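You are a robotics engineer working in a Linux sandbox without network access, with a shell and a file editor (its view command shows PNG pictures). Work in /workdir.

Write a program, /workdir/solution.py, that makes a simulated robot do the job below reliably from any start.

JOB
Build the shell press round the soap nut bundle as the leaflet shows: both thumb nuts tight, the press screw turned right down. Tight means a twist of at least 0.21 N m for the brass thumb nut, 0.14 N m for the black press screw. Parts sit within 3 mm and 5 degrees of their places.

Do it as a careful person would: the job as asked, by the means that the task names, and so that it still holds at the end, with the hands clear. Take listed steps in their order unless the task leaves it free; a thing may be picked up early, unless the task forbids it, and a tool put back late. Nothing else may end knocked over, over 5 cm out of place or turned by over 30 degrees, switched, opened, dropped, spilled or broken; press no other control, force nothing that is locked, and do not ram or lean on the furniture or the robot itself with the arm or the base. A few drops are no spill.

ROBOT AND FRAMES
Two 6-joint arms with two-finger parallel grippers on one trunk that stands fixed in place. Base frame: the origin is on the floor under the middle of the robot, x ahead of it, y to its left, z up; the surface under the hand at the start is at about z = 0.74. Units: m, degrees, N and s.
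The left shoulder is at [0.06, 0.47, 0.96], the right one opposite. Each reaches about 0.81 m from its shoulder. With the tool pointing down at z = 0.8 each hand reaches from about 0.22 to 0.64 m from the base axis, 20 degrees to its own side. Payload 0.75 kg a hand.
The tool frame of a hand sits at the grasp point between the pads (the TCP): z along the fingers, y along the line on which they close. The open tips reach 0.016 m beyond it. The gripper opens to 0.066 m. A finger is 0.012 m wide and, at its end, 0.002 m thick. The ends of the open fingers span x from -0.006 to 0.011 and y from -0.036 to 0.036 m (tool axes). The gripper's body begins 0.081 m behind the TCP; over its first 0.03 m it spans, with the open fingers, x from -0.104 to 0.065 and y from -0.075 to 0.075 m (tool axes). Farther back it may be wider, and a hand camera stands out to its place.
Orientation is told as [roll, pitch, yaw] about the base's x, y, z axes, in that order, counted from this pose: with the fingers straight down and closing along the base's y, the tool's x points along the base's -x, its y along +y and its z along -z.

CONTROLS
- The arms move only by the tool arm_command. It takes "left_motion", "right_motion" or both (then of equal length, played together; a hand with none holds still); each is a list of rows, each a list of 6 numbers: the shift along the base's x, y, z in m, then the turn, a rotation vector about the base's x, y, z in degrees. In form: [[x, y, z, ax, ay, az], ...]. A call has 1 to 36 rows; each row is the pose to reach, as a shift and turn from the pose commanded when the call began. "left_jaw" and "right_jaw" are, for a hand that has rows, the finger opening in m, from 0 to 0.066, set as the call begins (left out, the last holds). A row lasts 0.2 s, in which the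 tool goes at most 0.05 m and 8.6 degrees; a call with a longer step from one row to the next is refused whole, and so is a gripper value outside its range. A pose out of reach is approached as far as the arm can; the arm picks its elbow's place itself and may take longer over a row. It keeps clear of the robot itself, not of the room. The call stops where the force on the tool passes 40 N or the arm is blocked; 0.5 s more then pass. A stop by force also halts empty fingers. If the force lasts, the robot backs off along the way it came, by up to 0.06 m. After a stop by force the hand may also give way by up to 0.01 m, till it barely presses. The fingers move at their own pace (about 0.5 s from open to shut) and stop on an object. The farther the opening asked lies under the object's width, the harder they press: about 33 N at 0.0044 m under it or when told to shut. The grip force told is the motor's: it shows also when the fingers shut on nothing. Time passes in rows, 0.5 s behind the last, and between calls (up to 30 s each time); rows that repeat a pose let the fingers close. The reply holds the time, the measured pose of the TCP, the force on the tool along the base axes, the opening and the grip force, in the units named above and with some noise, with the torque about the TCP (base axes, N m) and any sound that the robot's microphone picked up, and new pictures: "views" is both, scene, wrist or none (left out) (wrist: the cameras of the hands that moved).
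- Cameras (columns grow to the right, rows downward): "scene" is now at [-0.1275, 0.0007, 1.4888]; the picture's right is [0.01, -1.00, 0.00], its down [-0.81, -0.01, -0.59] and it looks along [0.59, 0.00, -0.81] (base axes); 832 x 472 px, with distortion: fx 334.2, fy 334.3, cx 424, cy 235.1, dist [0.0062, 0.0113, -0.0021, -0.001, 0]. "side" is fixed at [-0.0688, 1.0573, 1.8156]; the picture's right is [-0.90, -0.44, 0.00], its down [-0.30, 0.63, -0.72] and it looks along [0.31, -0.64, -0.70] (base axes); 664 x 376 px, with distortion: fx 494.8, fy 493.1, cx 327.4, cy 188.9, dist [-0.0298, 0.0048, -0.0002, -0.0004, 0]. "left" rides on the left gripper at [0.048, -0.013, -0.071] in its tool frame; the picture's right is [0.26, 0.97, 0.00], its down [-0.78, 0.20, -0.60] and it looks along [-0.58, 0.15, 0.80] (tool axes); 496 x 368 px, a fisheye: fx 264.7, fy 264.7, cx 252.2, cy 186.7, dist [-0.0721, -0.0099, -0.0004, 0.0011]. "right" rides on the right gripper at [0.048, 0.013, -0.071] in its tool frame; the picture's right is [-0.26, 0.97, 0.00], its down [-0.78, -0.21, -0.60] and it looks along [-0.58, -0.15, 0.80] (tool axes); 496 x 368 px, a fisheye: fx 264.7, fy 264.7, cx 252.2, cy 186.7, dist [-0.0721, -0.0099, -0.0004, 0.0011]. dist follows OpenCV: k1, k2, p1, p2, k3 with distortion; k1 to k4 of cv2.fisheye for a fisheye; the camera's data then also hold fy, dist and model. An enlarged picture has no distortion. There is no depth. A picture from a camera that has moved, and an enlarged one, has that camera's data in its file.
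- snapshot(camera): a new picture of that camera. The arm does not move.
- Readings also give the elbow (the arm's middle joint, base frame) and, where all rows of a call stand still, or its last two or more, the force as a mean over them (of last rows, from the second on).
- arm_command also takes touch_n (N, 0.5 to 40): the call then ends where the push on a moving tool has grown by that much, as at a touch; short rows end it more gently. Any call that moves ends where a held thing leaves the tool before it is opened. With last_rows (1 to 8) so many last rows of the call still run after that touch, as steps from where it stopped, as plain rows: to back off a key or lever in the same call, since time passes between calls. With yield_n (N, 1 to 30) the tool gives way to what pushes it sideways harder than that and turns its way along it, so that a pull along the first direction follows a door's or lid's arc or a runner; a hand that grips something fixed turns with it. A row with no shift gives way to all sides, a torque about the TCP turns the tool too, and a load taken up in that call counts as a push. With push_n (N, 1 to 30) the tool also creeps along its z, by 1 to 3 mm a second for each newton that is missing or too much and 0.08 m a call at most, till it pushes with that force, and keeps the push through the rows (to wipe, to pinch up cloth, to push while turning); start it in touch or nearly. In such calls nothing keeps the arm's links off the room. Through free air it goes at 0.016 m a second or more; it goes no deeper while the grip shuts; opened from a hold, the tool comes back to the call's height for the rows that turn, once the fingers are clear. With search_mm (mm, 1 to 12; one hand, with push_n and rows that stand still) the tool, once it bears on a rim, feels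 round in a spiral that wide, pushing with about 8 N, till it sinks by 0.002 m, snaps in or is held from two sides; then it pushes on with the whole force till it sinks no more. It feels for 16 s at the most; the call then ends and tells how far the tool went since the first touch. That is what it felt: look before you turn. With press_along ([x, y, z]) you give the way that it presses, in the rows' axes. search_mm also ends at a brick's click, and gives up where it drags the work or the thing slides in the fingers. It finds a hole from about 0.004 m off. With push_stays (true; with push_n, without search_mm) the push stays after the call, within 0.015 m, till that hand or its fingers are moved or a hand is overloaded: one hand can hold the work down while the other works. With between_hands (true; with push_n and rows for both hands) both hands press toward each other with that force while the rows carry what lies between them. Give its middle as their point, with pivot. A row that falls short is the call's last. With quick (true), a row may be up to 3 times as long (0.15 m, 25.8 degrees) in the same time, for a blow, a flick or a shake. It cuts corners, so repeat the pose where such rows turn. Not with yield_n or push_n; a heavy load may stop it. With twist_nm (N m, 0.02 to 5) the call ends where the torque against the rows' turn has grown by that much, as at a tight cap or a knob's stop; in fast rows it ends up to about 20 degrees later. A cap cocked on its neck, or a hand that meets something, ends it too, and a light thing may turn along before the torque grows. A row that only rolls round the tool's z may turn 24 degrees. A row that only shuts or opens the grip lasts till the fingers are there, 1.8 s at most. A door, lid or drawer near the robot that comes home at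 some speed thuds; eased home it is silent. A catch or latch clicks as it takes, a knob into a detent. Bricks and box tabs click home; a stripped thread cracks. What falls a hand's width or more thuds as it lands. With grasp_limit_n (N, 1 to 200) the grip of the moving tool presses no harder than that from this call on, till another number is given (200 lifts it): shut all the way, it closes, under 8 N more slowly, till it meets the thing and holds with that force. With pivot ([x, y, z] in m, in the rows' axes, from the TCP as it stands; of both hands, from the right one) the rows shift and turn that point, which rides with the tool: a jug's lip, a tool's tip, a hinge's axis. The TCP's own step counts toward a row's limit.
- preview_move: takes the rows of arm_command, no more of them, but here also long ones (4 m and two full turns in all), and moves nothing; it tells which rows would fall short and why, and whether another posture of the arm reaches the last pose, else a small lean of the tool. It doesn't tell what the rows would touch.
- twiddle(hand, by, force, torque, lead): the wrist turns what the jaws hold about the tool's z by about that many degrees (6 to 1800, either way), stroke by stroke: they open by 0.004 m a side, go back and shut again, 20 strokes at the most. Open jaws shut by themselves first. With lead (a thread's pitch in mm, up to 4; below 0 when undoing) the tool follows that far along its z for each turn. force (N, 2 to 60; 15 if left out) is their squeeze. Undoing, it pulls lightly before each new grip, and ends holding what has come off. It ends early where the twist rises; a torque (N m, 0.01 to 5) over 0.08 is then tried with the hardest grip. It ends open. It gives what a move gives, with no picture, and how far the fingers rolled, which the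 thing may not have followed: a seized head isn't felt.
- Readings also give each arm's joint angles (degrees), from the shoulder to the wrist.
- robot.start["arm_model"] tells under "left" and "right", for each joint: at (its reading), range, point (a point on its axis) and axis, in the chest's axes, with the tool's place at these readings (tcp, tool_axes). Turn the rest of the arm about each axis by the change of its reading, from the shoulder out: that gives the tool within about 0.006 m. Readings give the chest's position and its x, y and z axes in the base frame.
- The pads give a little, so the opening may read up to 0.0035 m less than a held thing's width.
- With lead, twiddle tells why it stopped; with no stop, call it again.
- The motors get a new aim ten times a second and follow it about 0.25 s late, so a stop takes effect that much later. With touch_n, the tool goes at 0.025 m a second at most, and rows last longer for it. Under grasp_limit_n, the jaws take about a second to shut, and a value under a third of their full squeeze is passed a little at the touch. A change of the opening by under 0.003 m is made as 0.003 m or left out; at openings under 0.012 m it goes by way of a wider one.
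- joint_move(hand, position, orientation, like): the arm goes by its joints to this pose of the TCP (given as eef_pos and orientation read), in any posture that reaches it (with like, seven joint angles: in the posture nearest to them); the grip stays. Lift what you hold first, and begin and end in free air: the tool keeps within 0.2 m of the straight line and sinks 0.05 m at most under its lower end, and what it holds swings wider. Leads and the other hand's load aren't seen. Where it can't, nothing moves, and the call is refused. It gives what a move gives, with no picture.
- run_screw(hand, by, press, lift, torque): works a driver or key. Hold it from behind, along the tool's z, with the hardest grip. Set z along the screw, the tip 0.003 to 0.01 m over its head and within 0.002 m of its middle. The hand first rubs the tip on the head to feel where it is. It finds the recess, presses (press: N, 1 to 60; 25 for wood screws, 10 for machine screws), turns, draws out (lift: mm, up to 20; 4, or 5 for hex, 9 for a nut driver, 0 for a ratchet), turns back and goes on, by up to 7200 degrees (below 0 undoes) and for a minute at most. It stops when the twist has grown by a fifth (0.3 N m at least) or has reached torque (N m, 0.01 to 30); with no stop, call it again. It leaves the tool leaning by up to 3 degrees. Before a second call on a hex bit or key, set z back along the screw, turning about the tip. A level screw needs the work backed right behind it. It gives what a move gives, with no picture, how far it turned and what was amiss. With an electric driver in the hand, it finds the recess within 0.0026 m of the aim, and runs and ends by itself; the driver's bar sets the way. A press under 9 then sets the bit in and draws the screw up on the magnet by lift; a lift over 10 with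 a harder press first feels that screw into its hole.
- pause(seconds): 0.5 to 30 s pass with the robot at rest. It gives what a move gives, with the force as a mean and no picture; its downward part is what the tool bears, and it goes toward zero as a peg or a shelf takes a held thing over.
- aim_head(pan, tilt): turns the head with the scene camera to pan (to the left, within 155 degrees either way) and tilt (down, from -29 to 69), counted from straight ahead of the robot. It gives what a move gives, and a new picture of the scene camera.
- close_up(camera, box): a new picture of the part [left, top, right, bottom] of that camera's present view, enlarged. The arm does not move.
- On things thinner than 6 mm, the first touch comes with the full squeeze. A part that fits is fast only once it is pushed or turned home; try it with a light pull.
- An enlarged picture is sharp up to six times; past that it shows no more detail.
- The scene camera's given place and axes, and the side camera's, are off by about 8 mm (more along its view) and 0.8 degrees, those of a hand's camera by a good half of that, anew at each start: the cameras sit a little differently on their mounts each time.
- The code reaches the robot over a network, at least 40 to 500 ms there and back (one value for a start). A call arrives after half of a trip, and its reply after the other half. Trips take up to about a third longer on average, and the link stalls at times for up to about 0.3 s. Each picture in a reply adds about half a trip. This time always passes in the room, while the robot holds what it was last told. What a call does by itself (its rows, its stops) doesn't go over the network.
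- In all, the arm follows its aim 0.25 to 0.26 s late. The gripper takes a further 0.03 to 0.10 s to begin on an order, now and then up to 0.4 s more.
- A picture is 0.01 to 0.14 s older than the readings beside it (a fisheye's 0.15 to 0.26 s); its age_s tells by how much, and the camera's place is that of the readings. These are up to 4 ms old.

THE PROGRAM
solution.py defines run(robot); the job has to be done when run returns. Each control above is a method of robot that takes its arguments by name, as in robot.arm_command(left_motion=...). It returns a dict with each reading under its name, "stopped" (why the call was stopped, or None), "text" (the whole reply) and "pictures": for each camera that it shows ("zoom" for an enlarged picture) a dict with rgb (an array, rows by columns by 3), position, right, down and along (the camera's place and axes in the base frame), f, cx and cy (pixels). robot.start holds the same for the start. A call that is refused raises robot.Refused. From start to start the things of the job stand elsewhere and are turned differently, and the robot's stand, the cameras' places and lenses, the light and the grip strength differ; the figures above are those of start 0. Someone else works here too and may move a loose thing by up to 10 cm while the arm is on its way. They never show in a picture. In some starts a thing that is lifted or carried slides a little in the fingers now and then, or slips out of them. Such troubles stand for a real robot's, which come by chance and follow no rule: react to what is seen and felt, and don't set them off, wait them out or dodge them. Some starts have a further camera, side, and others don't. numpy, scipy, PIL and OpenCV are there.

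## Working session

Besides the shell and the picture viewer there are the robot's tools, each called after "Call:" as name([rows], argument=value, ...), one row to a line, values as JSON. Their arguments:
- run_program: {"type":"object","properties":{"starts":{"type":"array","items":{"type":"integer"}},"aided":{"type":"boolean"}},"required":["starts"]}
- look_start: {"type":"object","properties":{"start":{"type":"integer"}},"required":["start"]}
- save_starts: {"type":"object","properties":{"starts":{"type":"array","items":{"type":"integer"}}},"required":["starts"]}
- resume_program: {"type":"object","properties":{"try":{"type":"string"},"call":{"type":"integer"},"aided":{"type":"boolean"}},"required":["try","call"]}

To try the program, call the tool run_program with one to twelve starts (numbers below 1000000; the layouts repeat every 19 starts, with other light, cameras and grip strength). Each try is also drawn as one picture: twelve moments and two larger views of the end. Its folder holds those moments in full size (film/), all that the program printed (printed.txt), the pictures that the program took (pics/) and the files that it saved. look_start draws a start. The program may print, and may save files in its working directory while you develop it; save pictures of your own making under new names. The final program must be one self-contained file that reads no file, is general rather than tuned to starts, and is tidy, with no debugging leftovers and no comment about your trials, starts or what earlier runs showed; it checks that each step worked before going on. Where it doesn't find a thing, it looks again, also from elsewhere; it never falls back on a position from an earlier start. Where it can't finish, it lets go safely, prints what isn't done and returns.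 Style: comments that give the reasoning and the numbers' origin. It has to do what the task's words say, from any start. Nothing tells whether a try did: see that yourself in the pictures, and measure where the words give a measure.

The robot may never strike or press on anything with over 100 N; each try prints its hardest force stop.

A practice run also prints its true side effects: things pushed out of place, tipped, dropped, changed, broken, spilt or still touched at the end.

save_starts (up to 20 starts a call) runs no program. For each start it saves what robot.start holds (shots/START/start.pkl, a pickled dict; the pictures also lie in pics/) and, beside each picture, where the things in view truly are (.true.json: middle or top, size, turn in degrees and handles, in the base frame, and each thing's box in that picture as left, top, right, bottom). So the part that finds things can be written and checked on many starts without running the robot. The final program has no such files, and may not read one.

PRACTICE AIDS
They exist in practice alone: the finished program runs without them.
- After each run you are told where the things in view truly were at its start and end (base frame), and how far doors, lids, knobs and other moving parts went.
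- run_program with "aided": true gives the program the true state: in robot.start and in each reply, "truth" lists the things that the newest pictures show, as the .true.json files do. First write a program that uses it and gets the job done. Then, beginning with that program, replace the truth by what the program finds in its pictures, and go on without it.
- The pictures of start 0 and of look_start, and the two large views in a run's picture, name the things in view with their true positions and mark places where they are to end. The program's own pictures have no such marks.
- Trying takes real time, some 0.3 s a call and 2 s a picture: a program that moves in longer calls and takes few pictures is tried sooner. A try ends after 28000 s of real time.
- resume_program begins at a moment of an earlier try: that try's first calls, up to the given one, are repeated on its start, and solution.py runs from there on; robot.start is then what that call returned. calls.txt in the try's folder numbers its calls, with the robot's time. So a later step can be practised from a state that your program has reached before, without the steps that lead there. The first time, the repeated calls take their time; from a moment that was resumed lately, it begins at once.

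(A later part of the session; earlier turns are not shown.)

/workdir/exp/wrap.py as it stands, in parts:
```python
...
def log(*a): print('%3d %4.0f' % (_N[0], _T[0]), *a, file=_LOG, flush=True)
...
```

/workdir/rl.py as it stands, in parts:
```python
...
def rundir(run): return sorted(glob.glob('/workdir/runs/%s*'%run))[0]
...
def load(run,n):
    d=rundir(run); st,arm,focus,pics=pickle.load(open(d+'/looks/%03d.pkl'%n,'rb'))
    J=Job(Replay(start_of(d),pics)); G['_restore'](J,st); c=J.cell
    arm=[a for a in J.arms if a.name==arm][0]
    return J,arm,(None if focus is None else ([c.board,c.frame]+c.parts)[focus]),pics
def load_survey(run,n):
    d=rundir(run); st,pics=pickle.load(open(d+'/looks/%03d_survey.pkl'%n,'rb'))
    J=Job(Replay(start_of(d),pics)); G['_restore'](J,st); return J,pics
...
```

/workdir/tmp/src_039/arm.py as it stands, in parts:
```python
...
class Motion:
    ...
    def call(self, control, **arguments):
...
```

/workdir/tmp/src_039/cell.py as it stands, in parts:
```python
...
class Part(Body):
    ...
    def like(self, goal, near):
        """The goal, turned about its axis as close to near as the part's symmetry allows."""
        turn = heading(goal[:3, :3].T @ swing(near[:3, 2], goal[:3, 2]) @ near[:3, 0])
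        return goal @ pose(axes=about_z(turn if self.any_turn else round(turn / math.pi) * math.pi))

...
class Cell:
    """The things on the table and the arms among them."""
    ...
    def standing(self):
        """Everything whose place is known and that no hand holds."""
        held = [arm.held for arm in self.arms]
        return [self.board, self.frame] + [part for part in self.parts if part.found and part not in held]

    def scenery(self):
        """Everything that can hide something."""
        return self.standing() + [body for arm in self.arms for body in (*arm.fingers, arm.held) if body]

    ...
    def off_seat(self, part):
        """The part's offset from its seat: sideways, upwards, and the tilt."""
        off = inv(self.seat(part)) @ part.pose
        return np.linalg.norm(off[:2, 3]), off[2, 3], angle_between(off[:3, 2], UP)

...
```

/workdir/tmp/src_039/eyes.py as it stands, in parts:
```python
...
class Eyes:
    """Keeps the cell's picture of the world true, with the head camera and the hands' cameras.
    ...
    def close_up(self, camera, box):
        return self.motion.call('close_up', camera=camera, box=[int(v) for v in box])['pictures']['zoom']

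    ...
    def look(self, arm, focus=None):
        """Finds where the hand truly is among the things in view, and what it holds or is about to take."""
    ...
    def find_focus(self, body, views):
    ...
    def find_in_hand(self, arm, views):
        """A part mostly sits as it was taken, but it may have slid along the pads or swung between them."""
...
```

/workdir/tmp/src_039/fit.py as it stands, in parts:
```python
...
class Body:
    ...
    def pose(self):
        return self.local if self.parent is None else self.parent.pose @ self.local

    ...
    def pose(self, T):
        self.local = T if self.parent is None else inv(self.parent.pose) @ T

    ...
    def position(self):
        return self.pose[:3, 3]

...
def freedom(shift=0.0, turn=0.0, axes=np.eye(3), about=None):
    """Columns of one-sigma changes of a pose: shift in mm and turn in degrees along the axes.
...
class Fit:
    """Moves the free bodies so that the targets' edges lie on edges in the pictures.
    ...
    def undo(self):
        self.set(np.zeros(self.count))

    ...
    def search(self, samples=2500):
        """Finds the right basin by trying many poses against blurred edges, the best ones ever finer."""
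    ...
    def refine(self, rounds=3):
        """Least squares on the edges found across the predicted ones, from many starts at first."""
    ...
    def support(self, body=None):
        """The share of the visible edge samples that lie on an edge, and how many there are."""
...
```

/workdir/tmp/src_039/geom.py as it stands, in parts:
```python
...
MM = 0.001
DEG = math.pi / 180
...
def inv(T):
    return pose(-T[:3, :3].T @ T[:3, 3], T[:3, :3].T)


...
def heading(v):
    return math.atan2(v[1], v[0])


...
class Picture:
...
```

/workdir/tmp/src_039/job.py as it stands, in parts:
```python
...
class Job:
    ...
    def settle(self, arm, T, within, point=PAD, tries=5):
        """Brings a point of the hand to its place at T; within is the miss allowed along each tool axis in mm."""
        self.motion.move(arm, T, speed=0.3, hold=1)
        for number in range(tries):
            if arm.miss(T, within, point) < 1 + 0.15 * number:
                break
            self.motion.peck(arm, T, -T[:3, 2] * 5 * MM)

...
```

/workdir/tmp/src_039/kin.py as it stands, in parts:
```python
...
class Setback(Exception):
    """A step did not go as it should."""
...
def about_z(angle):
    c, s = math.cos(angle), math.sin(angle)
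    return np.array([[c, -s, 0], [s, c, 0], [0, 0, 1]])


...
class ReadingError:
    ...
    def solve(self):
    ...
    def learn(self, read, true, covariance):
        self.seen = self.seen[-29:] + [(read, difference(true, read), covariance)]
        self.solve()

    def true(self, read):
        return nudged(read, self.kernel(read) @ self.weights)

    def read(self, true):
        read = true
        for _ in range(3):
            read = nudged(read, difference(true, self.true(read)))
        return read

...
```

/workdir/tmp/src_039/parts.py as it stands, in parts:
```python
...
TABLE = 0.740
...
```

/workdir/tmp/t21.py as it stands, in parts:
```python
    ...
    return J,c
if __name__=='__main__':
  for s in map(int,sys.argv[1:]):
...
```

```bash
cd /workdir && cat > tmp/t50.py <<'EOF'
import sys,re,glob,numpy as np
# z error of the focus in each logged look
half=dict(cup=22,sieve=8,basket=24,bundle=15,ram=15,bridge=6,nut=7,screw=25)
for d in sorted(glob.glob('runs/039_*')):
    out=[];stage=''
    for l in open(d+'/log.txt'):
        if ' == ' in l: stage=l.split('==')[1].split()[0]
        m=re.search(r'LOOK (\w) d\[(.*?)\] sup (\S+) \| (\w+) sup (\S+) d\[.*?\] \[(.*?)\] t([\d.]+).*?(seat\[(.*?)\])?( t[\d.]+)? TRUE\[(.*?)\]',l)
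        if m and m.group(4) in half and m.group(8):
            p=np.array(m.group(6).split(),float); t=np.array(m.group(11).split(),float)
            out.append('%s%s%+.1f'%(m.group(4)[:2],m.group(1),p[2]+half[m.group(4)]-t[2]))
    print(d[-2:],' '.join(out))
EOF
python3 tmp/t50.py
```

```text
19 cul-0.4 sil+0.0 bal+0.4 bul-0.1 ral+0.0 brl+2.0 brr+2.7 brr+2.5 brr+2.9 brr+2.8 brr+2.6
20 cul+0.5 sil+0.4 bal+0.9 bul+0.1 ral-0.3
26 cul-0.3 sil+0.1 bal+0.5 bul-1.0 ral+0.0 brr-0.4 nur+2.1 nul+2.9 nul+3.9 nul+4.1 nul+4.9 nul+1.0 nul+1.4 nul+2.3 nul+3.0 nul+4.0
28 cul-0.2 sil-0.3 bal+0.6 bul+1.3 ral+0.1 brr+1.9 brl-1.5 nur+1.3 nul+1.3 nul+1.0 nul+0.4 nul+0.2 nul+0.1 nul-0.1 nul-0.2 nul-0.1 nul-0.8 nul-0.9 nul-1.2 nur+1.5 nur-0.1 nur-0.2 nur-0.3 nur-0.4 nur-0.6 nur-0.6 nur-0.9 nur-0.2 nur+0.1 nur+0.0 nur-0.1 scr+1.9 scr+2.2 scr+0.2 scr+0.4 scr-0.4 scr+0.3 scr+0.0 scr+0.4 scr+1.4 scr+1.8 scr+1.9
30 cul-0.1 sil-0.3 bal+0.4 bul+1.2 ral+0.6 brr-0.2 nur+1.1 nul+1.9 nul+1.7 nul+1.8 nul+2.2 nul+2.1 nul+2.2 nul+2.1 nul+0.2 nul-0.3 nul-0.3 nul-0.3 nul-0.6 nul-0.5 nul-0.7 nul-1.1 nul-1.8 nul-1.1 nul-0.5 nul-0.5 nul-0.3 nul-1.6 nul-2.1 nul-1.7 nul-1.9 nur-1.0 nur-1.7 nur-1.7 nur-1.9 nur-1.8 nur-2.2 nur-2.1 nur-2.1 nur-1.5 nur-2.0 nur-2.3 nur-2.2 nur-2.4 nur-2.6 nur-2.4 nur-2.4 scr-0.8 scr+0.2 scr+0.6 scr-1.4 scr-1.2 scr-1.5 scr-0.7 scr-1.6 scr-1.2 scr-2.1 scr-1.6 scr-1.6
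31 cur+0.6 sil+0.7 bar+1.1 bul-2.1 bur+0.4 ral+0.7 brr-0.7 nur-0.5 nur-0.2 nur-0.4 nur-0.5 nur-0.3 nur-0.7 nur-0.7 nur-0.9 nur-0.8 nur-0.6 nur-0.7 nur-0.9 nur-0.9 nur-0.9 nur-1.2 nur-2.0 nur-1.4 nul-0.8 nul-0.2 nul-0.2 nul-0.5 nul-0.3 nul-0.7 nul-0.5 nul-2.0 nul-1.8 nul-1.9 nul-1.6 nul-1.6 nul-1.8 nul-1.4 nul-1.8 scr+0.5 scr+1.1 scr-0.2 scr+0.3 scr-0.6 scr-0.1 scr-0.4 scr-0.2 scr-0.1 scr-0.1 scr+0.2
32 cul-1.3 sil-1.1 bal-3.3 bul-0.2 ral-2.2 brr-3.4 nur-1.9 nul-1.9 nul-1.6 nul-1.5 nul-1.2 nul-1.3 nul-1.5 nul-1.7 nul-1.7 nul-3.0 nul-4.3 nul-3.4 nul-3.1 nul-2.5 nul-1.9 nul-1.9 nul-2.1 nul-2.3 nul-2.4 nul-2.5 nul-2.3 nur-0.5 nur-1.6 nur-1.4 nur-1.6 nur-1.7 nur-1.8 nur-2.0 nur-2.1 nur-0.9 nur-1.1 nur-1.3 nur-1.5 nur-1.5 nur-1.6 nur-1.5 nur-1.6 nur-1.6 scr+1.2 scr+2.1 scr+0.3 scr+0.6 scr+0.1 scr+0.3 scr-0.5 scr+0.1 scr-0.2 scr+0.5 scr+0.2
33 cul-0.1 sil+0.3 bar+0.4 bul+0.0 ral+0.2 brr+1.5 nur+3.1 nul+3.1 nul+2.7 nul+3.4 nul+1.1 nul+2.5 nul+2.9 nul+2.7 nul+3.0 nul+2.7 nul+2.1 nul+2.6 nul+2.3 nul+2.0 nul+1.9 nul+2.0 nul+2.1 nul+1.5 nul+1.6 nul+1.9 nul+1.9 nur+1.4 nur+0.5 nur+1.1 nur+1.2 nur+1.1 nur+1.0 nur+1.0 nur+0.9 nur+1.6 nur+1.7 nur+1.6 nur+1.6 nur+1.6 nur+1.6 nur+1.6 nur+1.6 scr+3.2 scr+3.8 scr+1.9 scr+2.1 scr+1.6 scr+2.0 scr+1.1 scr+1.5 scr+2.3 scr+2.1 scr+2.4
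34 cur+0.2 sil+0.3 bar+0.7 bul-0.3 ral-0.4 brr+1.4 nur+2.6 nul+2.8 nul+2.8 nul+3.0 nul+2.8 nul+3.2 nul+2.5 nul+2.2 nul+2.2 nul+1.9 nul+2.4 nul+2.3 nur+2.1 nur+3.2 nur+2.7 nur+2.4 nur+2.2 nur+2.0 nur+2.0 nur+2.0 nur+2.4 nur+2.3 nur+1.5 scr+3.7 scr+4.3 scr+2.2 scr+2.3 scr+1.8 scr+2.5 scr+2.0 scr+2.2 scr+3.1 scr+3.1 scr+3.3
35 cul-0.4 sil-0.2 bar+0.6 bul+0.1 ral+0.2 brr-0.7 nur+0.1 nul+0.2 nul+0.3 nul+0.2 nul+0.1 nul+0.2 nul+0.3 nul+0.6 nul-0.3 nul-0.5 nul-0.6 nul-1.0 nul-1.0 nul-0.7 nul-1.0 nul-1.0 nur+0.5 nur-0.9 nur-0.9 nur-1.0 nur-1.0 nur-1.1 nur-1.2 nur-1.2 nur-0.3 nur-0.6 nur-0.7 nur-0.8 nur-0.8 nur-0.8 nur-0.6 nur-0.8 scr-0.1 scr+1.4 scr+1.5 scr+0.8 scr+1.2 scr+0.6 scr+1.4 scr+0.6 scr+1.3 scr+0.6 scr+0.9 scr-0.6
36 cul+0.2 sil+0.1 bal+0.3 bul+1.5 ral+0.3 brr+1.8 brl-0.5 nur+0.7 nul+0.4 nul+1.0 nul+1.2 nul+1.3 nul+1.5 nul+1.3 nul+1.3 nul-0.2 nul-0.6 nul-0.6 nul-0.5 nul-0.7 nul-0.8 nul-0.7 nul-0.6 nul-0.8 nur+0.1 nur-0.6 nur-0.5 nur-0.6 nur-0.6 nur-0.7 nur-0.9 nur-1.1 nur-0.4 nur-0.3 nur-0.3 nur+0.2 nur+0.2 nur+0.3 nur+0.1 nur+0.1 scr+2.5 scr+3.7 scr+1.5 scr+1.9 scr+1.4 scr+1.7 scr+0.9 scr+1.2 scr+1.8 scr+2.1 scr+2.3
37 cur+0.6 sil+0.4 bar+1.5 bul+0.7 ral+1.6 brr+2.3 nur+3.3 nul+3.4 nul+3.4 nul+4.1 nul+4.5 nur-1.9
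```

```bash
cd /workdir && cat > tmp/t51.py <<'EOF'
import sys,glob,pickle,numpy as np
np.set_printoptions(precision=1,suppress=True,linewidth=200)
seat=[16,54,64,64,94,129.6,141.4,141.4,125.5]
for d in sorted(glob.glob('runs/039_*')):
    cks=sorted(glob.glob(d+'/ck_*.pkl'))
    s=pickle.load(open(cks[-1],'rb'))
    b=s['bodies']
    print(d[-2:],'board z %.1f frame z %.1f'%(b[0][0][2,3]*1e3,b[1][0][2,3]*1e3),' '.join('%s'%(l[:3,3]*1e3-(0,0,z)) for (l,p,a),z in zip(b[2:8],seat) if p=='frame'))
EOF
python3 tmp/t51.py; cat src/find.py
```

```text
19 board z 740.0 frame z 739.9 [-1.2 -0.8  0.5] [1.3 1.7 0.5] [1.3 2.1 0.8] [ 1.9 -0.9  0.2] [1.3 2.2 0.4]
20 board z 740.0 frame z 739.5 [-0.1 -0.   0.3] [-0.3  0.8  0.1] [-0.1  0.6  0.3] [-1.5  2.5  0.4] [-0.1  0.3 -0. ]
26 board z 740.0 frame z 738.3 [-0.5  0.5  0.5] [-1.   0.5  0.4] [-0.1  1.1  0.6] [ 0.5 -1.  -0.8] [-0.5  0.7  0. ] [-0.1 -0.2 -0. ]
28 board z 740.0 frame z 739.6 [-0.8 -0.2  1.2] [-1.  -0.2  0.1] [-1.  -0.9  1. ] [-0.4 -0.1  1.5] [-0.8 -1.4  0.3] [-0.6 -0.1  0.3]
30 board z 740.0 frame z 737.6 [-0.2  1.   0.3] [-1.   0.4 -0.1] [-1.3  0.6  1.2] [-0.6 -0.8  1.2] [-1.7  1.1  0.5] [0.3 1.7 0.2]
31 board z 740.0 frame z 739.1 [0.  0.2 0.4] [ 0.2 -0.4  0.2] [ 0.4 -0.4  0.8] [-1.3  1.   0. ] [ 1.4 -1.2  0.4] [ 0.1 -0.3 -0.4]
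32 board z 740.0 frame z 739.4 [ 0.3 -0.7  0.2] [ 0.  -1.3 -0.3] [ 0.3 -1.2 -0.2] [0.8 2.1 1.2] [-0.8 -0.3 -0.3] [ 0.7  0.5 -1.3]
33 board z 740.0 frame z 739.6 [ 1.  -2.3  0.6] [-0.3 -0.4  0.9] [-0.9 -0.7  1.6] [ 0.9 -2.1  0.2] [-0.9 -0.5  0.5] [-1.1 -0.3  1.9]
34 board z 740.0 frame z 740.3 [-0.4  0.9  0.7] [-0.7  1.6  0.4] [-0.6  0.3  1.1] [-0.5  0.3 -0.2] [-0.5 -1.2 -0. ] [0.  0.  2.4]
35 board z 740.0 frame z 740.4 [ 0.  -0.5  0.6] [-0.3  0.4  0.1] [-0.6  0.4  0.7] [ 1.8 -0.5 -0.1] [-1.6  1.2  0.2] [-1.   0.5 -0.4]
36 board z 740.0 frame z 740.5 [-0.  -1.1  0.9] [-0.4 -0.3  0.3] [ 0.1 -0.5  1.1] [0.3 0.8 1.9] [-0.  -0.   0.6] [-0.2 -0.1  0.1]
37 board z 740.0 frame z 741.4 [-0.1  0.   0.3] [-0.2 -0.2  0.3] [-0.9  1.5  0.6] [-0.5  0.6 -0.3] [0.2 0.3 0.7] [-0.5 -0.2  1.9]


# ----------------------------------------------------------------------------
# Finding things in the head camera's picture of the whole table
# ----------------------------------------------------------------------------

def mosaic(tiles):
    """Joins overlapping close-ups of one view; they are exposed differently, so they are blended."""
    f = tiles[0]['f']
    spans = [(np.array([[0, 0], t['rgb'].shape[1::-1]]) - (t['cx'], t['cy'])) * f / t['f'] for t in tiles]
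    low, high = np.min(spans, axis=(0, 1)), np.max(spans, axis=(0, 1))
    size = tuple(int(n) for n in high - low)
    total = np.zeros((size[1], size[0], 4), np.float32)
    for tile in tiles:
        k = f / tile['f']
        rows, columns = (np.minimum(np.arange(n) + 1, n - np.arange(n)).clip(0, 60) for n in tile['rgb'].shape[:2])
        weight = np.outer(rows, columns).astype(np.float32)[..., None]
        onto = np.c_[k * np.eye(2), -low - 0.5 - k * (np.array([tile['cx'], tile['cy']]) - 0.5)]
        total += cv2.warpAffine(np.dstack([tile['rgb'] * weight, weight]), onto, size, flags=cv2.INTER_CUBIC)
    rgb = (total[..., :3] / np.maximum(total[..., 3:], 0.01)).clip(0, 255)
    return Picture({**tiles[0], 'rgb': rgb, 'cx': -low[0], 'cy': -low[1]})


def grid(low, high, step):
    xs, ys = (np.arange(a, b + step / 2, step) for a, b in zip(low, high))
    return np.stack(np.meshgrid(xs, ys), axis=-1).reshape(-1, 2)


def inside(body, places):
    """How far the places are inside the edge of the board or of the frame's base; below zero off it."""
    flat = (np.asarray(places)[..., :2] - body.position[:2]) @ body.pose[:2, :2]
    return (body.shape.floor[:2] - np.abs(flat)).min(axis=-1)


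def surface(bodies, places, margin=0.0):
    """The height of the table at the places, or of the slabs among the bodies, that far inside their edges."""
    return np.max([np.where(inside(body, places) > margin, body.position[2] + body.shape.floor[2], TABLE)
                   for body in bodies if body.shape.floor is not None], axis=0)


def stood(bodies, shape, axes, places):
    """Where the shape's origin is when it lies with these axes and its middle over the places."""
    depth = ((shape.skin - shape.middle) @ axes.T)[:, 2].min()
    return np.concatenate([places, (surface(bodies, places) - depth)[..., None]], axis=-1) - axes @ shape.middle


def support_of(views, body, scenery):
    return Fit(views, [body], {}, scenery).support()


def fit_part(views, part, scenery, shift, tilt, turn):
    """Fits a loose part that may be off by so many mm and degrees. Returns the share of its edges that show."""
    def freedoms(along, up, tilt, turn):
        spin = 0 if part.shape.round else turn
        return np.c_[freedom((along, along, up)),
                     freedom(0, (tilt, tilt, spin), part.pose[:3, :3], part.middle - part.position)]

    Fit(views, [part], {part: freedoms(shift, 2, tilt, turn)}, scenery).search(1500).refine()
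    loose, support = part.pose, support_of(views, part, scenery)[0]
    axes = swing(part.axis, UP) @ loose[:3, :3]
    origin = part.middle - axes @ part.shape.middle
    foot = apply(loose, part.shape.skin[part.shape.skin[:, 2] < 1 * MM])
    floor = surface([body for body in scenery if body is not part], foot, 2 * MM).max()
    if angle_between(part.axis, UP) < 12 * DEG and abs(origin[2] - floor) < 14 * MM:
        # Flat on what is under it is the likelier pose, if that explains the edges about as well.
        part.pose = pose((*origin[:2], floor), axes)
        Fit(views, [part], {part: freedoms(2, 1, 0, 2)}, scenery).refine()
        flat = support_of(views, part, scenery)[0]
        if flat > support - 0.04:
            return flat
        part.pose = loose
    return support


def tilts(step):
    """Attitudes of a round part all over the sphere, so many degrees apart."""
    return [rot(UP * a) @ rot([tilt * DEG, 0, 0]) for tilt in range(step, 180, step)
            for a in np.arange(0, 2 * math.pi, step * DEG / math.sin(tilt * DEG))] + [DOWN]


def turn_over(views, part, scenery):
    """A tilted part has much the same outline in many attitudes, the bundle most of all. So all are tried
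    about its middle, and the one that explains the most edge wins; the less tilted, if they tie."""
    (picture, camera), middle, first = views[0], part.middle, part.pose
    credit = picture.edge_credit(max(2, 0.8 * MM * picture.focal[0] / np.linalg.norm(middle - camera.position)))
    shifts = np.random.default_rng(0).standard_normal((150, 3))
    scores = []
    for axes in tilts(12):
        part.pose = pose(middle - axes @ part.shape.middle, axes)
        t = Traces(picture, camera, part, [part], {part: freedom(1.5)}, 5)
        earned = picture.look_up(credit, t.pixels + np.einsum('nik,sk->sni', t.motion, shifts), t.layer)
        scores.append(((earned - 0.3).sum(axis=1).max(), part.pose))
    offers = []
    for part.pose in [first] + [T for _, T in sorted(scores, key=lambda item: -item[0])[:4]]:
        fit_part(views, part, scenery, 2, 6, 20)
        support, count = support_of(views, part, scenery)
        offers.append(((support - 0.5) * count * (1 + 0.06 * part.axis[2]), support, part.pose))
    _, support, part.pose = max(offers, key=lambda offer: offer[0])
    return support


class Survey:
    """One picture of the work area, in which things are looked for by their outlines.

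    What has been found is struck out, so that the rest is sought among the edges left over.
    """

    AREA = (0.20, -0.52), (0.72, 0.52)  # from the robot's base plate to the leaflet, and within reach

    def __init__(self, picture, camera=None):
        self.picture = picture
        self.camera = camera or Body('scene', place=picture.told)
        self.explained = np.zeros(picture.edges.shape[1:], np.uint8)
        self.credits = {}

    def pixels(self, points):
        return self.picture.project(apply(inv(self.camera.pose), points))

    def view_of(self, body):
        half = (body.shape.radius + 25 * MM) * self.picture.focal[0] / np.linalg.norm(body.middle - self.camera.position)
        return [(self.picture.around(self.pixels(body.middle), half), self.camera)]

    def strike_out(self, body):
        for skin in body.shape.skins:
            outline = cv2.convexHull(self.pixels(apply(body.pose, skin)).round().astype(np.int32))
            cv2.fillConvexPoly(self.explained, outline, 1)
            cv2.polylines(self.explained, [outline], True, 1, 5)

    def strike_out_edges(self, body):
        """For the board: parts lie on it and across its rim, so only its own edges are taken away."""
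        t = Traces(self.picture, self.camera, body, [body], {}, 1)
        for k, layer in enumerate(self.picture.edges):
            band = np.zeros(layer.shape, np.uint8)
            for pixel in t.pixels[(t.layer - k + 1) % DIRECTIONS < 3].round().astype(int):
                cv2.circle(band, tuple(pixel.tolist()), 5, 1, -1)
            layer[band > 0] = False
        self.picture.measure_edges()
        self.credits = {}

    def places(self, known, shape, step):
        """The places of the work area with enough unexplained edge round them to be this shape."""
        board, places = known[0], grid(*self.AREA, step)
        middles = np.c_[places, surface(known, places) + shape.middle[2]]
        shown = self.picture.shows(apply(inv(self.camera.pose), middles))
        places, pixels = places[shown], self.pixels(middles[shown])
        half = shape.radius * self.picture.focal[0] / ((TABLE - self.camera.position[2]) / self.camera.axis[2])
        left_over = (self.picture.edges.any(axis=0) & (self.explained == 0)).astype(np.float32)
        length = cv2.boxFilter(left_over, -1, (int(2 * half),) * 2, normalize=False)
        behind_board = (places - board.position[:2]) @ board.pose[:2, 1] > board.shape.floor[1] + 25 * MM
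        return places[(self.picture.look_up(length[None], pixels, 0) > 2.5 * half) & ~behind_board]

    def scan(self, shape, poses, tolerance):
        """Scores the shape at many poses, given as (axes, origins) pairs; the best ones come first."""
        if tolerance not in self.credits:
            self.credits[tolerance] = self.picture.edge_credit(tolerance)
        credit, back = self.credits[tolerance], inv(self.camera.pose)
        focal, centre = self.picture.focal.astype(np.float32), self.picture.centre.astype(np.float32)
        found = []
        for axes, origins in poses:
            # The outline changes little over 15 cm, so one serves a whole block of places.
            blocks = np.floor(origins[:, :2] / 0.15) @ (1, 100)
            for block in np.unique(blocks):
                these = origins[blocks == block]
                trial = Body('trial', shape, pose(these.mean(axis=0), axes))
                t = Traces(self.picture, self.camera, trial, [trial], {}, max(5, 150 * shape.radius))
                if len(t.index) < 12:
                    continue
                points = (apply(back, t.world).astype(np.float32)
                          + ((these - trial.position) @ back[:3, :3].T).astype(np.float32)[:, None])
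                pixels = points[..., :2] / points[..., 2:] * focal + centre
                earned = self.picture.look_up(credit, pixels, t.layer)
                score = (earned * (1 - 0.8 * self.picture.look_up(self.explained[None], pixels, 0))).mean(axis=1)
                for _ in range(2):
                    best = np.argmax(score)
                    found.append((score[best], pose(these[best], axes)))
                    score[np.linalg.norm(these - these[best], axis=1) < 20 * MM] = -1
        return [T for score, T in sorted(found, key=lambda item: -item[0]) if score > 0.12]

    def find_board(self, board):
        """Finds the board, long side towards the robot; as it lies level, it also levels the camera."""
        places = grid((0.40, -0.30), (0.66, 0.30), 10 * MM)
        origins = np.c_[places, np.full(len(places), TABLE)]
        poses = [(rot(UP * turn * DEG), origins) for turn in range(-120, -59, 2)]
        for T in self.scan(board.shape, poses, 9)[:3]:
            board.pose, self.camera.pose = T, self.picture.told
            free = {self.camera: freedom(8, 0.8), board: freedom((10, 10, 0), (0, 0, 2))}
            if Fit([(self.picture, self.camera)], [board], free, [board]).search(1200).refine(4).support()[0] > 0.45:
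                self.strike_out_edges(board)
                return True
        return False

    def find_board_again(self, board):
        """The head has not moved, but the board lies loose on the table."""
        view, before = [(self.picture, self.camera)], board.pose
        fit = Fit(view, [board], {board: freedom((4, 4, 0), (0, 0, 1))}, [board]).search(800).refine(4)
        if fit.support()[0] < 0.45 and not self.find_board(board):
            board.pose = before
        self.strike_out_edges(board)

    def candidates(self, part, known, toppled):
        """The best few fitted poses of a part, standing or in any attitude, with their support."""
        shape = part.shape
        attitudes = [rot(UP * a) for a in np.arange(0, shape.period, shape.period / shape.turns)]
        if toppled and part.name == 'bridge':  # one end propped up, rolled over an edge, on its side or back
            tips = [(0, 13), (0, 25), (0, -13), (0, -25), (22, 0), (-22, 0), (90, 0), (-90, 0), (180, 0)]
            attitudes = [axes @ rot([roll * DEG, pitch * DEG, 0]) for axes in attitudes for roll, pitch in tips]
        elif toppled:
            attitudes = tilts(22)
        step = max(2.5 * MM, shape.radius / 20)
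        places = self.places(known, shape, step)
        poses = [(axes, stood(known, shape, axes, places)) for axes in attitudes]
        results, tried = [], []
        for T in self.scan(shape, poses, 2.5 if step < 3 * MM else 5):
            trial = Body(part.name, shape, T)
            if any(np.linalg.norm(trial.middle - middle) < 15 * MM and angle_between(trial.axis, axis) < 30 * DEG
                   for middle, axis in tried):
                continue
            tried.append((trial.middle, trial.axis))
            tilt = 0 if part.name == 'frame' else 10
            support = fit_part(self.view_of(trial), trial, known + [trial], 1.2 * step / MM, tilt, 5)
            results.append((support, trial.pose))
            if len(results) == (6 if toppled else 3):
                break
        return results

    def find(self, parts, known):
        """Finds the parts, the clearest first, among the known things, of which the board is the first.
        Returns those that it did not find."""
        missing, known = list(parts), list(known)
        for toppled, enough in ((False, 0.75), (True, 0.68)):
            offers = []
            for part in missing:
                if not any(part.shape is other.shape for _, other, _ in offers):
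                    offers += [(support, part, T) for attitude in {False, toppled}
                               for support, T in self.candidates(part, known, attitude)]
            for support, like, T in sorted(offers, key=lambda offer: -offer[0]):
                part = next((part for part in missing if part.shape is like.shape), None)
                trial = Body('trial', like.shape, T)
                if part and support > enough and all(gap(trial, other) > -4 * MM for other in known[1:]):
                    part.pose = T
                    if part.axis[2] < 0.98 and part.name != 'bridge':
                        turn_over(self.view_of(part), part, known + [part])
                    missing.remove(part)
                    known.append(part)
                    self.strike_out(part)
        return missing
```

```bash
cd /workdir && cat > tmp/seq.py <<'EOF'
# sequential replay of the looks of a run with the present src; prints z errors of things on the frame
import sys,re,os
from rl import *
import rl
half=dict(cup=22,sieve=8,basket=24,bundle=15,ram=15,bridge=6,nut=7,screw=25)
if os.environ.get('PATCH'): exec(open(os.environ['PATCH']).read(),rl.G)
def replay(run,verbose=False):
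    d=rundir(run); truth={}
    for l in open(d+'/log.txt'):
        m=re.match(r'\s*(\d+) +\d+ LOOK.*TRUE\[(.*?)\]',l)
        if m: truth[int(m.group(1))]=np.array(m.group(2).split(),float)
    files=sorted(os.listdir(d+'/looks')); prev=None; out=[]; surveyed=True; errs=[]
    for f in files:
        if f.endswith('survey.pkl'): surveyed=True
        if not re.match(r'\d+\.pkl',f): continue
        n=int(f[:-4]); J,arm,focus,pics=load(run,n); c=J.cell
        if focus is c.frame: prev=None; continue
        if prev:
            P=prev.cell
            for a,b in zip(J.arms,prev.arms): a.error.seen=b.error.seen; a.error.solve(); a.hand.pose=a.error.true(a.read)
            if not surveyed: c.frame.pose,c.board.pose=P.frame.pose,P.board.pose
            for p,q in zip(c.parts,P.parts):
                if p.parent is c.frame and q.parent is P.frame: p.local=q.local
                if p.parent is None and q.parent is None and not surveyed and np.linalg.norm(p.position-q.position)<4e-3: p.local=q.local
        for p in c.parts:
            if p.fitted and hasattr(c,'settle'): c.settle(p)
        surveyed=False; bad=''
        try: J.eyes.look(arm,focus)
        except Setback as e: bad='!'
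        except IndexError: bad='?'
        prev=J; s=focus or arm.held
        if s and n in truth and (s.parent is c.frame or s is arm.held and np.linalg.norm(c.off_seat(s)[0])<0.02):
            e=s.position[2]/MM+half[s.name]-truth[n][2]
            rel=c.off_seat(s)
            out.append('%s%s%s%+.1f'%(bad,s.name[:2].upper() if s is arm.held else s.name[:2],arm.name[0],e)); errs.append((s.name,s is arm.held,e,rel[0]/MM,rel[1]/MM,rel[2]/DEG,n))
            if verbose: print(n,out[-1],'side %.1f h %.1f t %.1f'%(rel[0]/MM,rel[1]/MM,rel[2]/DEG))
    return out,errs
if __name__=='__main__':
    tag=sys.argv[1]
    for r in sys.argv[2:]:
        out,errs=replay(r,os.environ.get('V'))
        pickle.dump(errs,open('tmp/seq_%s_%s.pkl'%(tag,r),'wb'))
        print(r[-2:],' '.join(out),flush=True)
EOF
export OMP_NUM_THREADS=1 PYTHONPATH=/workdir; time python3 tmp/seq.py base 039_start37
```

```text
Traceback (most recent call last):
  File "/workdir/tmp/seq.py", line 3, in <module>
    from rl import *
  File "/workdir/rl.py", line 2, in <module>
    import sys,os,pickle,glob,numpy as np,cv2
ModuleNotFoundError: No module named 'cv2'

real	0m0.143s
user	0m0.086s
sys	0m0.039s
```

```bash
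cd /workdir && export OMP_NUM_THREADS=1; export PYTHONPATH=/workdir:$PYTHONPATH; time python3 tmp/seq.py base 039_start37
```

```text
37 CUr+1.3 CUr+0.9 cur+0.6 SIl+0.6 SIl+0.3 sil+0.4 BAr+1.8 BAr+1.5 bar+1.5 BUl+2.0 BUl+1.6 bul+0.7 RAl+1.1 RAl+1.7 ral+1.6 BRr+2.1 BRr+3.2 brr+2.3 NUr+2.6 NUr+2.6 nur+3.3 nul+3.4 nul+3.4 nul+4.1 nul+4.5 NUr+3.8 NUr+3.2 !nur-1.9 NUl+2.8 NUl+3.0
real	1m1.439s
user	0m58.561s
sys	0m1.072s
```

```bash
cd /workdir && cat > tmp/p1.py <<'EOF'
def _settle(self, part):
    part.local = pose((*part.local[:2, 3], part.seat[2, 3]), about_z(heading(part.local[:, 0])))
    if part.twist or part.name == 'bridge':
        part.local = part.like(part.seat, part.local) if part.name != 'screw' else pose(part.seat[:3, 3], part.local[:3, :3])
Cell.settle = _settle
import os
BOARD = float(os.environ.get('BOARD', 0)); LAT = float(os.environ.get('LAT', 0.4))
def look(self, arm, focus=None):
    cell = self.cell
    cell.frame.pose = pose((*cell.frame.position[:2], TABLE), about_z(heading(cell.frame.pose[:, 0]))) if abs(cell.frame.position[2] - TABLE) < 3.5 * MM else cell.frame.pose
    picture = Picture(self.motion.call('snapshot', camera=arm.name)['pictures'][arm.name])
    views = [(picture, arm.camera)]
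    landmarks, doubt = cell.standing(), arm.error.doubt(arm.read)
    Fit(views, [b for b in landmarks if b is not focus or b.parent is None], {arm.hand: doubt}, cell.scenery()).search().refine()
    subject = focus or arm.held
    if subject:
        views.append((Picture(self.close_up(arm.name, (0,0,0,0))), arm.camera))
    if arm.held:
        self.find_in_hand(arm, views[-1:])
    if focus:
        self.find_focus(focus, views[-1:])
    free = {arm.hand: doubt}
    if BOARD: free[cell.board] = freedom((BOARD, BOARD, 0), (0, 0, 0.2 * BOARD))
    for body in landmarks[1:]:
        if body.parent is None:
            free[body] = freedom((1, 1, 0 if body is cell.frame else 0.3), (0, 0, 0 if body.shape.round else 0.7))
        elif not body.fitted:
            free[body] = freedom((1, 1, 2) if body is focus else 0.4)
        elif body.shape.round and not body.twist:
            free[body] = freedom((LAT, LAT, 0))
    fit = Fit(views, landmarks, free, cell.scenery())
    fit.covariance *= 0.3 ** 2
    if fit.refine().support()[0] < 0.45:
        fit.undo()
        raise Setback('the %s camera does not show what it should' % arm.name)
    arm.error.learn(arm.read, arm.hand.pose, doubt @ np.linalg.inv(fit.information[:6, :6]) @ doubt.T)
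Eyes.look = look
EOF
export OMP_NUM_THREADS=1; export PYTHONPATH=/workdir:$PYTHONPATH
(PATCH=tmp/p1.py python3 tmp/seq.py p1 039_start37 039_start26 039_start19 039_start34 > tmp/o1.txt 2>&1 &  BOARD=1.5 PATCH=tmp/p1.py python3 tmp/seq.py p1b 039_start37 039_start26 039_start19 039_start34 > tmp/o2.txt 2>&1; wait); cat tmp/o1.txt; echo; cat tmp/o2.txt
```

```text
37 CUr+0.6 CUr+0.0 cur+0.0 SIl+0.2 SIl+0.1 sil+0.0 BAr+0.7 BAr+0.3 bar+0.5 BUl+0.9 BUl+0.4 bul+0.7 RAl-0.1 RAl+0.5 ral+0.5 BRr+1.9 BRr+3.0 brr+3.1 NUr+0.6 NUr+0.3 nur+1.0 nul+2.4 nul+1.8 nul+2.1 nul-0.1 NUr+0.8 NUr+0.1 nur-0.2 NUl+0.2 NUl+0.6
26 CUl+0.7 CUl+0.5 cul+0.1 SIl+0.7 SIl+0.5 sil+0.1 BAl+0.8 BAl+1.0 bal+0.4 BUl+0.0 BUl+0.2 bul+0.5 RAl+0.1 RAl+0.2 ral-0.1 BRr-0.7 BRr-0.5 brr-0.3 NUr+0.3 NUr+0.3 nur+0.5 nul+2.3 nul+0.4 nul+0.2 nul+0.2 nul+0.2 nul+1.5 nul+0.3 nul-0.3 nul-0.5
19 CUl-0.1 CUl+0.5 cul+0.0 BRl-2.1 BRl-2.8 BRl-2.7 BRl-2.5 SIl+0.8 BRl-3.2 SIl+0.9 BRl-2.5 BRl-2.2 BRl-2.3 BRl-2.8 BRl-2.4 sil+0.2 BAl+0.6 BAl+0.7 bal+0.3 BUl-0.0 BUl+0.5 bul+0.3 RAl+0.4 RAl+0.0 ral-0.0 BRr+3.9 BRr+3.7 BRr+4.1 BRr+4.1 BRr+3.1 BRl-1.6 BRl-1.1 brl-0.1 BRr+4.2 BRr+3.8 BRr+3.4 BRr+2.5 brr+4.5 BRr+3.4 BRr+3.1 brr+3.1 BRr+3.2 BRr+3.0 BRr+2.2 brr+3.1 BRr+2.9 BRr+3.1 BRr+2.6 brr+3.2 BRr+3.6 BRr+3.0 BRr+2.9 BRr+1.9 BRr+1.4 brr+3.4 BRr+2.4 BRr+2.3 BRr+2.5 BRr+1.7 BRr+1.4 BRl-0.7 BRl-1.5 BRl-1.4 BRl-1.3 BRl-1.6 BRl-0.3 BRl-1.2 BRl-0.8 BRl-1.0 BRl-1.7 BRl-1.3 BRl-0.6 BRl-1.0 BRl-1.6 BRl-1.6 BRl-0.9 BRl-1.8 BRl-2.2 BRl-1.7 BRl-1.9 BRl-1.6 BRl-2.2 BRl-1.6 BRl-2.3 BRl-2.0
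34 CUr-0.1 CUr-0.3 cur+0.1 SIl+0.8 SIl+0.3 sil+0.2 BAr+0.2 BAr+0.7 bar+0.7 BUl+0.2 BUl+0.1 bul-0.5 RAl+0.0 RAl+0.5 ral+0.0 BRr-0.9 BRr-0.8 brr-0.6 NUr-0.3 NUr-0.7 NUr-0.1 nur+0.4 nul+0.5 nul+1.0 nul+1.6 nul+0.9 nul+1.0 nul+0.5 nul+0.3 nul+0.3 nul+0.1 nul+0.2 nul-0.2 NUr+0.7 NUr+0.4 nur+0.3 nur+0.6 nur+0.2 nur+0.2 nur+0.1 nur-0.0 nur-0.1 nur-0.2 nur+0.0 nur-0.2 nur-1.1 SCr+1.3 SCr+1.0 scr+2.1 scr+1.9 scr+0.7 scr+0.8 scr+0.2 scr+0.9 scr+0.3 scr+0.7 scr+1.1 scr+0.9 scr+1.2

37 CUr+0.5 CUr-0.0 cur+0.0 SIl+0.2 SIl-0.0 sil+0.1 BAr+0.7 BAr+0.3 bar+0.5 BUl+0.8 BUl+0.5 bul+0.4 RAl-0.1 RAl+0.5 ral+0.5 BRr+3.5 BRr+3.3 brr+2.9 NUr+0.5 NUr+0.3 nur+0.7 nul+2.4 nul+1.8 nul+2.2 nul-0.1 NUr+0.8 NUr+0.0 nur-0.0 NUl+0.4 NUl+0.6
26 CUl+0.7 CUl+0.5 cul+0.1 SIl+0.7 SIl+0.5 sil+0.1 BAl+0.8 BAl+1.0 bal+0.4 BUl+0.1 BUl+0.2 bul-0.3 RAl+0.0 RAl+0.2 ral-0.1 BRr-0.9 BRr-0.7 brr-0.5 NUr+0.3 NUr+0.4 nur+0.6 nul+2.2 nul+0.4 nul-0.0 nul+0.1 nul+0.1 nul+1.3 nul+0.3 nul-0.3 nul-0.6
19 CUl-0.1 CUl+0.5 cul+0.0 BRl-2.1 BRl-2.6 BRl-2.6 BRl-2.6 SIl+0.8 BRl-2.9 SIl+0.8 BRl-2.0 BRl-1.7 BRl-1.8 BRl-2.3 BRl-2.2 sil+0.1 BAl+0.6 BAl+0.6 bal+0.3 BUl+0.2 BUl+0.5 bul+0.4 RAl+0.4 RAl+0.0 ral-0.0 BRr+5.0 BRr+4.9 BRr+5.1 BRr+5.1 BRr+4.3 BRl-1.3 BRl-0.8 brl+0.2 BRr+3.8 BRr+3.2 BRr+2.8 BRr+1.9 brr+3.3 BRr+2.5 BRr+2.1 brr+2.9 BRr+3.2 BRr+2.6 BRr+1.9 brr+3.0 BRr+3.4 BRr+3.3 BRr+2.5 brr+3.2 BRr+4.3 BRr+3.6 BRr+3.3 BRr+2.6 BRr+2.4 brr+3.3 BRr+2.7 BRr+2.6 BRr+2.7 BRr+2.2 BRr+1.9 BRl-2.1 BRl-2.5 BRl-2.5 BRl-2.1 BRl-2.0 BRl+1.4 BRl+0.6 BRl+1.1 BRl+0.7 BRl-0.2 BRl+0.1 BRl+1.5 BRl+1.0 BRl+0.7 BRl+1.1 BRl+1.4 BRl-0.0 BRl-0.7 BRl-0.3 BRl-0.8 BRl-1.2 BRl-1.4 BRl-1.2 BRl-1.8 BRl-1.4
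34 CUr-0.1 CUr-0.3 cur+0.1 SIl+0.8 SIl+0.3 sil+0.2 BAr+0.2 BAr+0.7 bar+0.6 BUl+0.2 BUl+0.1 bul-0.6 RAl+0.1 RAl+0.6 ral-0.0 BRr-0.7 BRr-0.8 brr-0.6 NUr-0.3 NUr-0.7 NUr-0.3 nur+0.1 nul+0.7 nul+0.7 nul+1.6 nul+0.6 nul+0.8 nul+0.4 nul+0.3 nul+0.4 nul-0.1 nul+0.1 nul-0.3 NUr+0.5 NUr+0.4 nur+0.2 nur+0.7 nur+0.3 nur+0.2 nur+0.1 nur-0.0 nur-0.1 nur-0.2 nur-0.0 nur-0.2 nur-1.0 SCr+1.4 SCr+1.0 scr+1.9 scr+1.8 scr+0.6 scr+0.8 scr+0.2 scr+0.9 scr+0.4 scr+0.7 scr+1.0 scr+1.2 scr+1.3
```

```bash
cd /workdir && sed -i 's/files=sorted(os.listdir(d+.\/looks.));/files=sorted(os.listdir(d+"\/looks"),key=lambda f:int(re.match(r"\\d+",f).group()));/' tmp/seq.py && grep -n "files=" tmp/seq.py; grep "LOOK.*bridge\|MOUNT" runs/039_start37/log.txt | cut -c1-220; grep MOUNT runs/039_start*/log.txt
```

```text
12:    files=sorted(os.listdir(d+"/looks"),key=lambda f:int(re.match(r"\d+",f).group())); prev=None; out=[]; surveyed=True; errs=[]
  4    6 MOUNT left [ 0.1  5.9 -2.1 -0.1 -0.3 -0.5]
  5    6 MOUNT right [-4.7 -6.8  7.  -0.3  0.3  0.5]
242  425 LOOK r d[-0.4  1.3 -0.8  0.3  0.1 -0.1] sup 0.80/566 | bridge sup 0.97/266 d[-0.   1.9  0.1  1.1 -0.6 -0.1] [ 348.9 -223.9  747. ] t7.8 y119.8 TRUE[ 342 -228  754] y-61 t7
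245  428 LOOK r d[-0.3  0.   0.1 -0.1 -0.1 -0. ] sup 0.81/523 | bridge sup 0.98/234 d[-0.2  0.2  0.  -0.4  0.3 -0.1] [ 348.7 -223.7  747. ] t7.5 y119.7 TRUE[ 342 -228  754] y-61 t7
252  441 LOOK r d[ 0.5  1.4  1.8 -0.3  0.2 -0.2] sup 0.81/139 | bridge sup 0.99/226 d[ 0.2  0.5  0.4 -0.6  0.1  0. ]  TRUE[263 -38 908] y-92 t0
257  447 LOOK r d[ 0.2  0.7  1.5 -0.2  0.3 -0.1] sup 0.91/110 | bridge sup 0.98/227 d[-0.   0.  -0.  -0.1 -0.2  0. ]  TRUE[257 -41 899] y-92 t0
266  460 LOOK r d[-0.   0.3  0.  -0.  -0.2  0.1] sup 0.85/456 | bridge sup 0.95/228 d[-0.   0.3 -0.2 -0.6  0.4 -0. ] [261.8 -39.7 872.3] t0.3 y88.2 seat[-0.5 -0.2  1.9] t0.3 TRUE[258 -43 876] y-92 t0
runs/039_start19/log.txt:  4    6 MOUNT left [-3.8 -1.1  5.3  0.2 -0.1 -0.5]
runs/039_start19/log.txt:  5    6 MOUNT right [-0.7 -1.9 10.4  0.1  0.4  0.3]
runs/039_start20/log.txt:  4    6 MOUNT left [-2.5 -1.3 -7.4  0.1 -0.  -0.1]
runs/039_start20/log.txt:  5    6 MOUNT right [-0.3 -3.5  1.5 -0.3  0.1  0.3]
runs/039_start26/log.txt:  4    6 MOUNT left [-0.  -7.3  3.1 -0.2  0.4  0.3]
runs/039_start26/log.txt:  5    6 MOUNT right [-2.7 -0.3 -2.1 -0.2  0.3  0.5]
runs/039_start28/log.txt:  4    6 MOUNT left [ 4.3 -3.3 -2.2 -0.1 -0.1 -0.4]
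runs/039_start28/log.txt:  5    6 MOUNT right [ 4.4 -0.1 -2.8  0.3  0.1  0.1]
runs/039_start30/log.txt:  4    6 MOUNT left [ 5.4 -0.1  1.3 -0.   0.4  0. ]
runs/039_start30/log.txt:  5    6 MOUNT right [ 3.7 -3.9  0.3  0.1  0.2  0.2]
runs/039_start31/log.txt:  4    6 MOUNT left [-1.6  0.6  4.4  0.4 -0.2 -0.5]
runs/039_start31/log.txt:  5    6 MOUNT right [-4.5 -0.1 -0.   0.2  0.   0.1]
runs/039_start32/log.txt:  4    6 MOUNT left [-2.2 -1.4 -3.3  0.2 -0.2 -0.2]
runs/039_start32/log.txt:  5    6 MOUNT right [ 2.3  1.3 -4.  -0.2  0.7  0.5]
runs/039_start33/log.txt:  4    6 MOUNT left [ 0.7 -0.9 -3.8  0.2  0.1 -0.3]
runs/039_start33/log.txt:  5    6 MOUNT right [-5.2 -2.7  7.2 -0.3  0.5 -0. ]
runs/039_start34/log.txt:  4    6 MOUNT left [-1.4  5.3 -4.7 -0.  -0.1  0.5]
runs/039_start34/log.txt:  5    6 MOUNT right [ 2.2 -3.7 -7.5  0.4  0.2  0.4]
runs/039_start35/log.txt:  4    6 MOUNT left [ 5.8 -0.7 -3.3  0.1  0.2 -0. ]
runs/039_start35/log.txt:  5    6 MOUNT right [-1.7 -4.5 -0.6  0.3  0.2  0.4]
runs/039_start36/log.txt:  4    6 MOUNT left [-0.8  0.3 -3.  -0.3  0.1 -0.3]
runs/039_start36/log.txt:  5    6 MOUNT right [-0.8 -0.1  9.9 -0.2 -0.1  0.1]
runs/039_start37/log.txt:  4    6 MOUNT left [ 0.1  5.9 -2.1 -0.1 -0.3 -0.5]
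runs/039_start37/log.txt:  5    6 MOUNT right [-4.7 -6.8  7.  -0.3  0.3  0.5]
```

```bash
cd /workdir && python3 - <<'EOF'
import cv2,numpy as np
ims=[cv2.imread('runs/039_start37/looks/%d.jpg'%n) for n in (257,266)]
im=np.vstack([cv2.resize(i,None,fx=1.6,fy=1.6) for i in ims]); cv2.imwrite('tmp/m.png',im); print(im.shape)
EOF
```

```text
(1178, 1382, 3)
```

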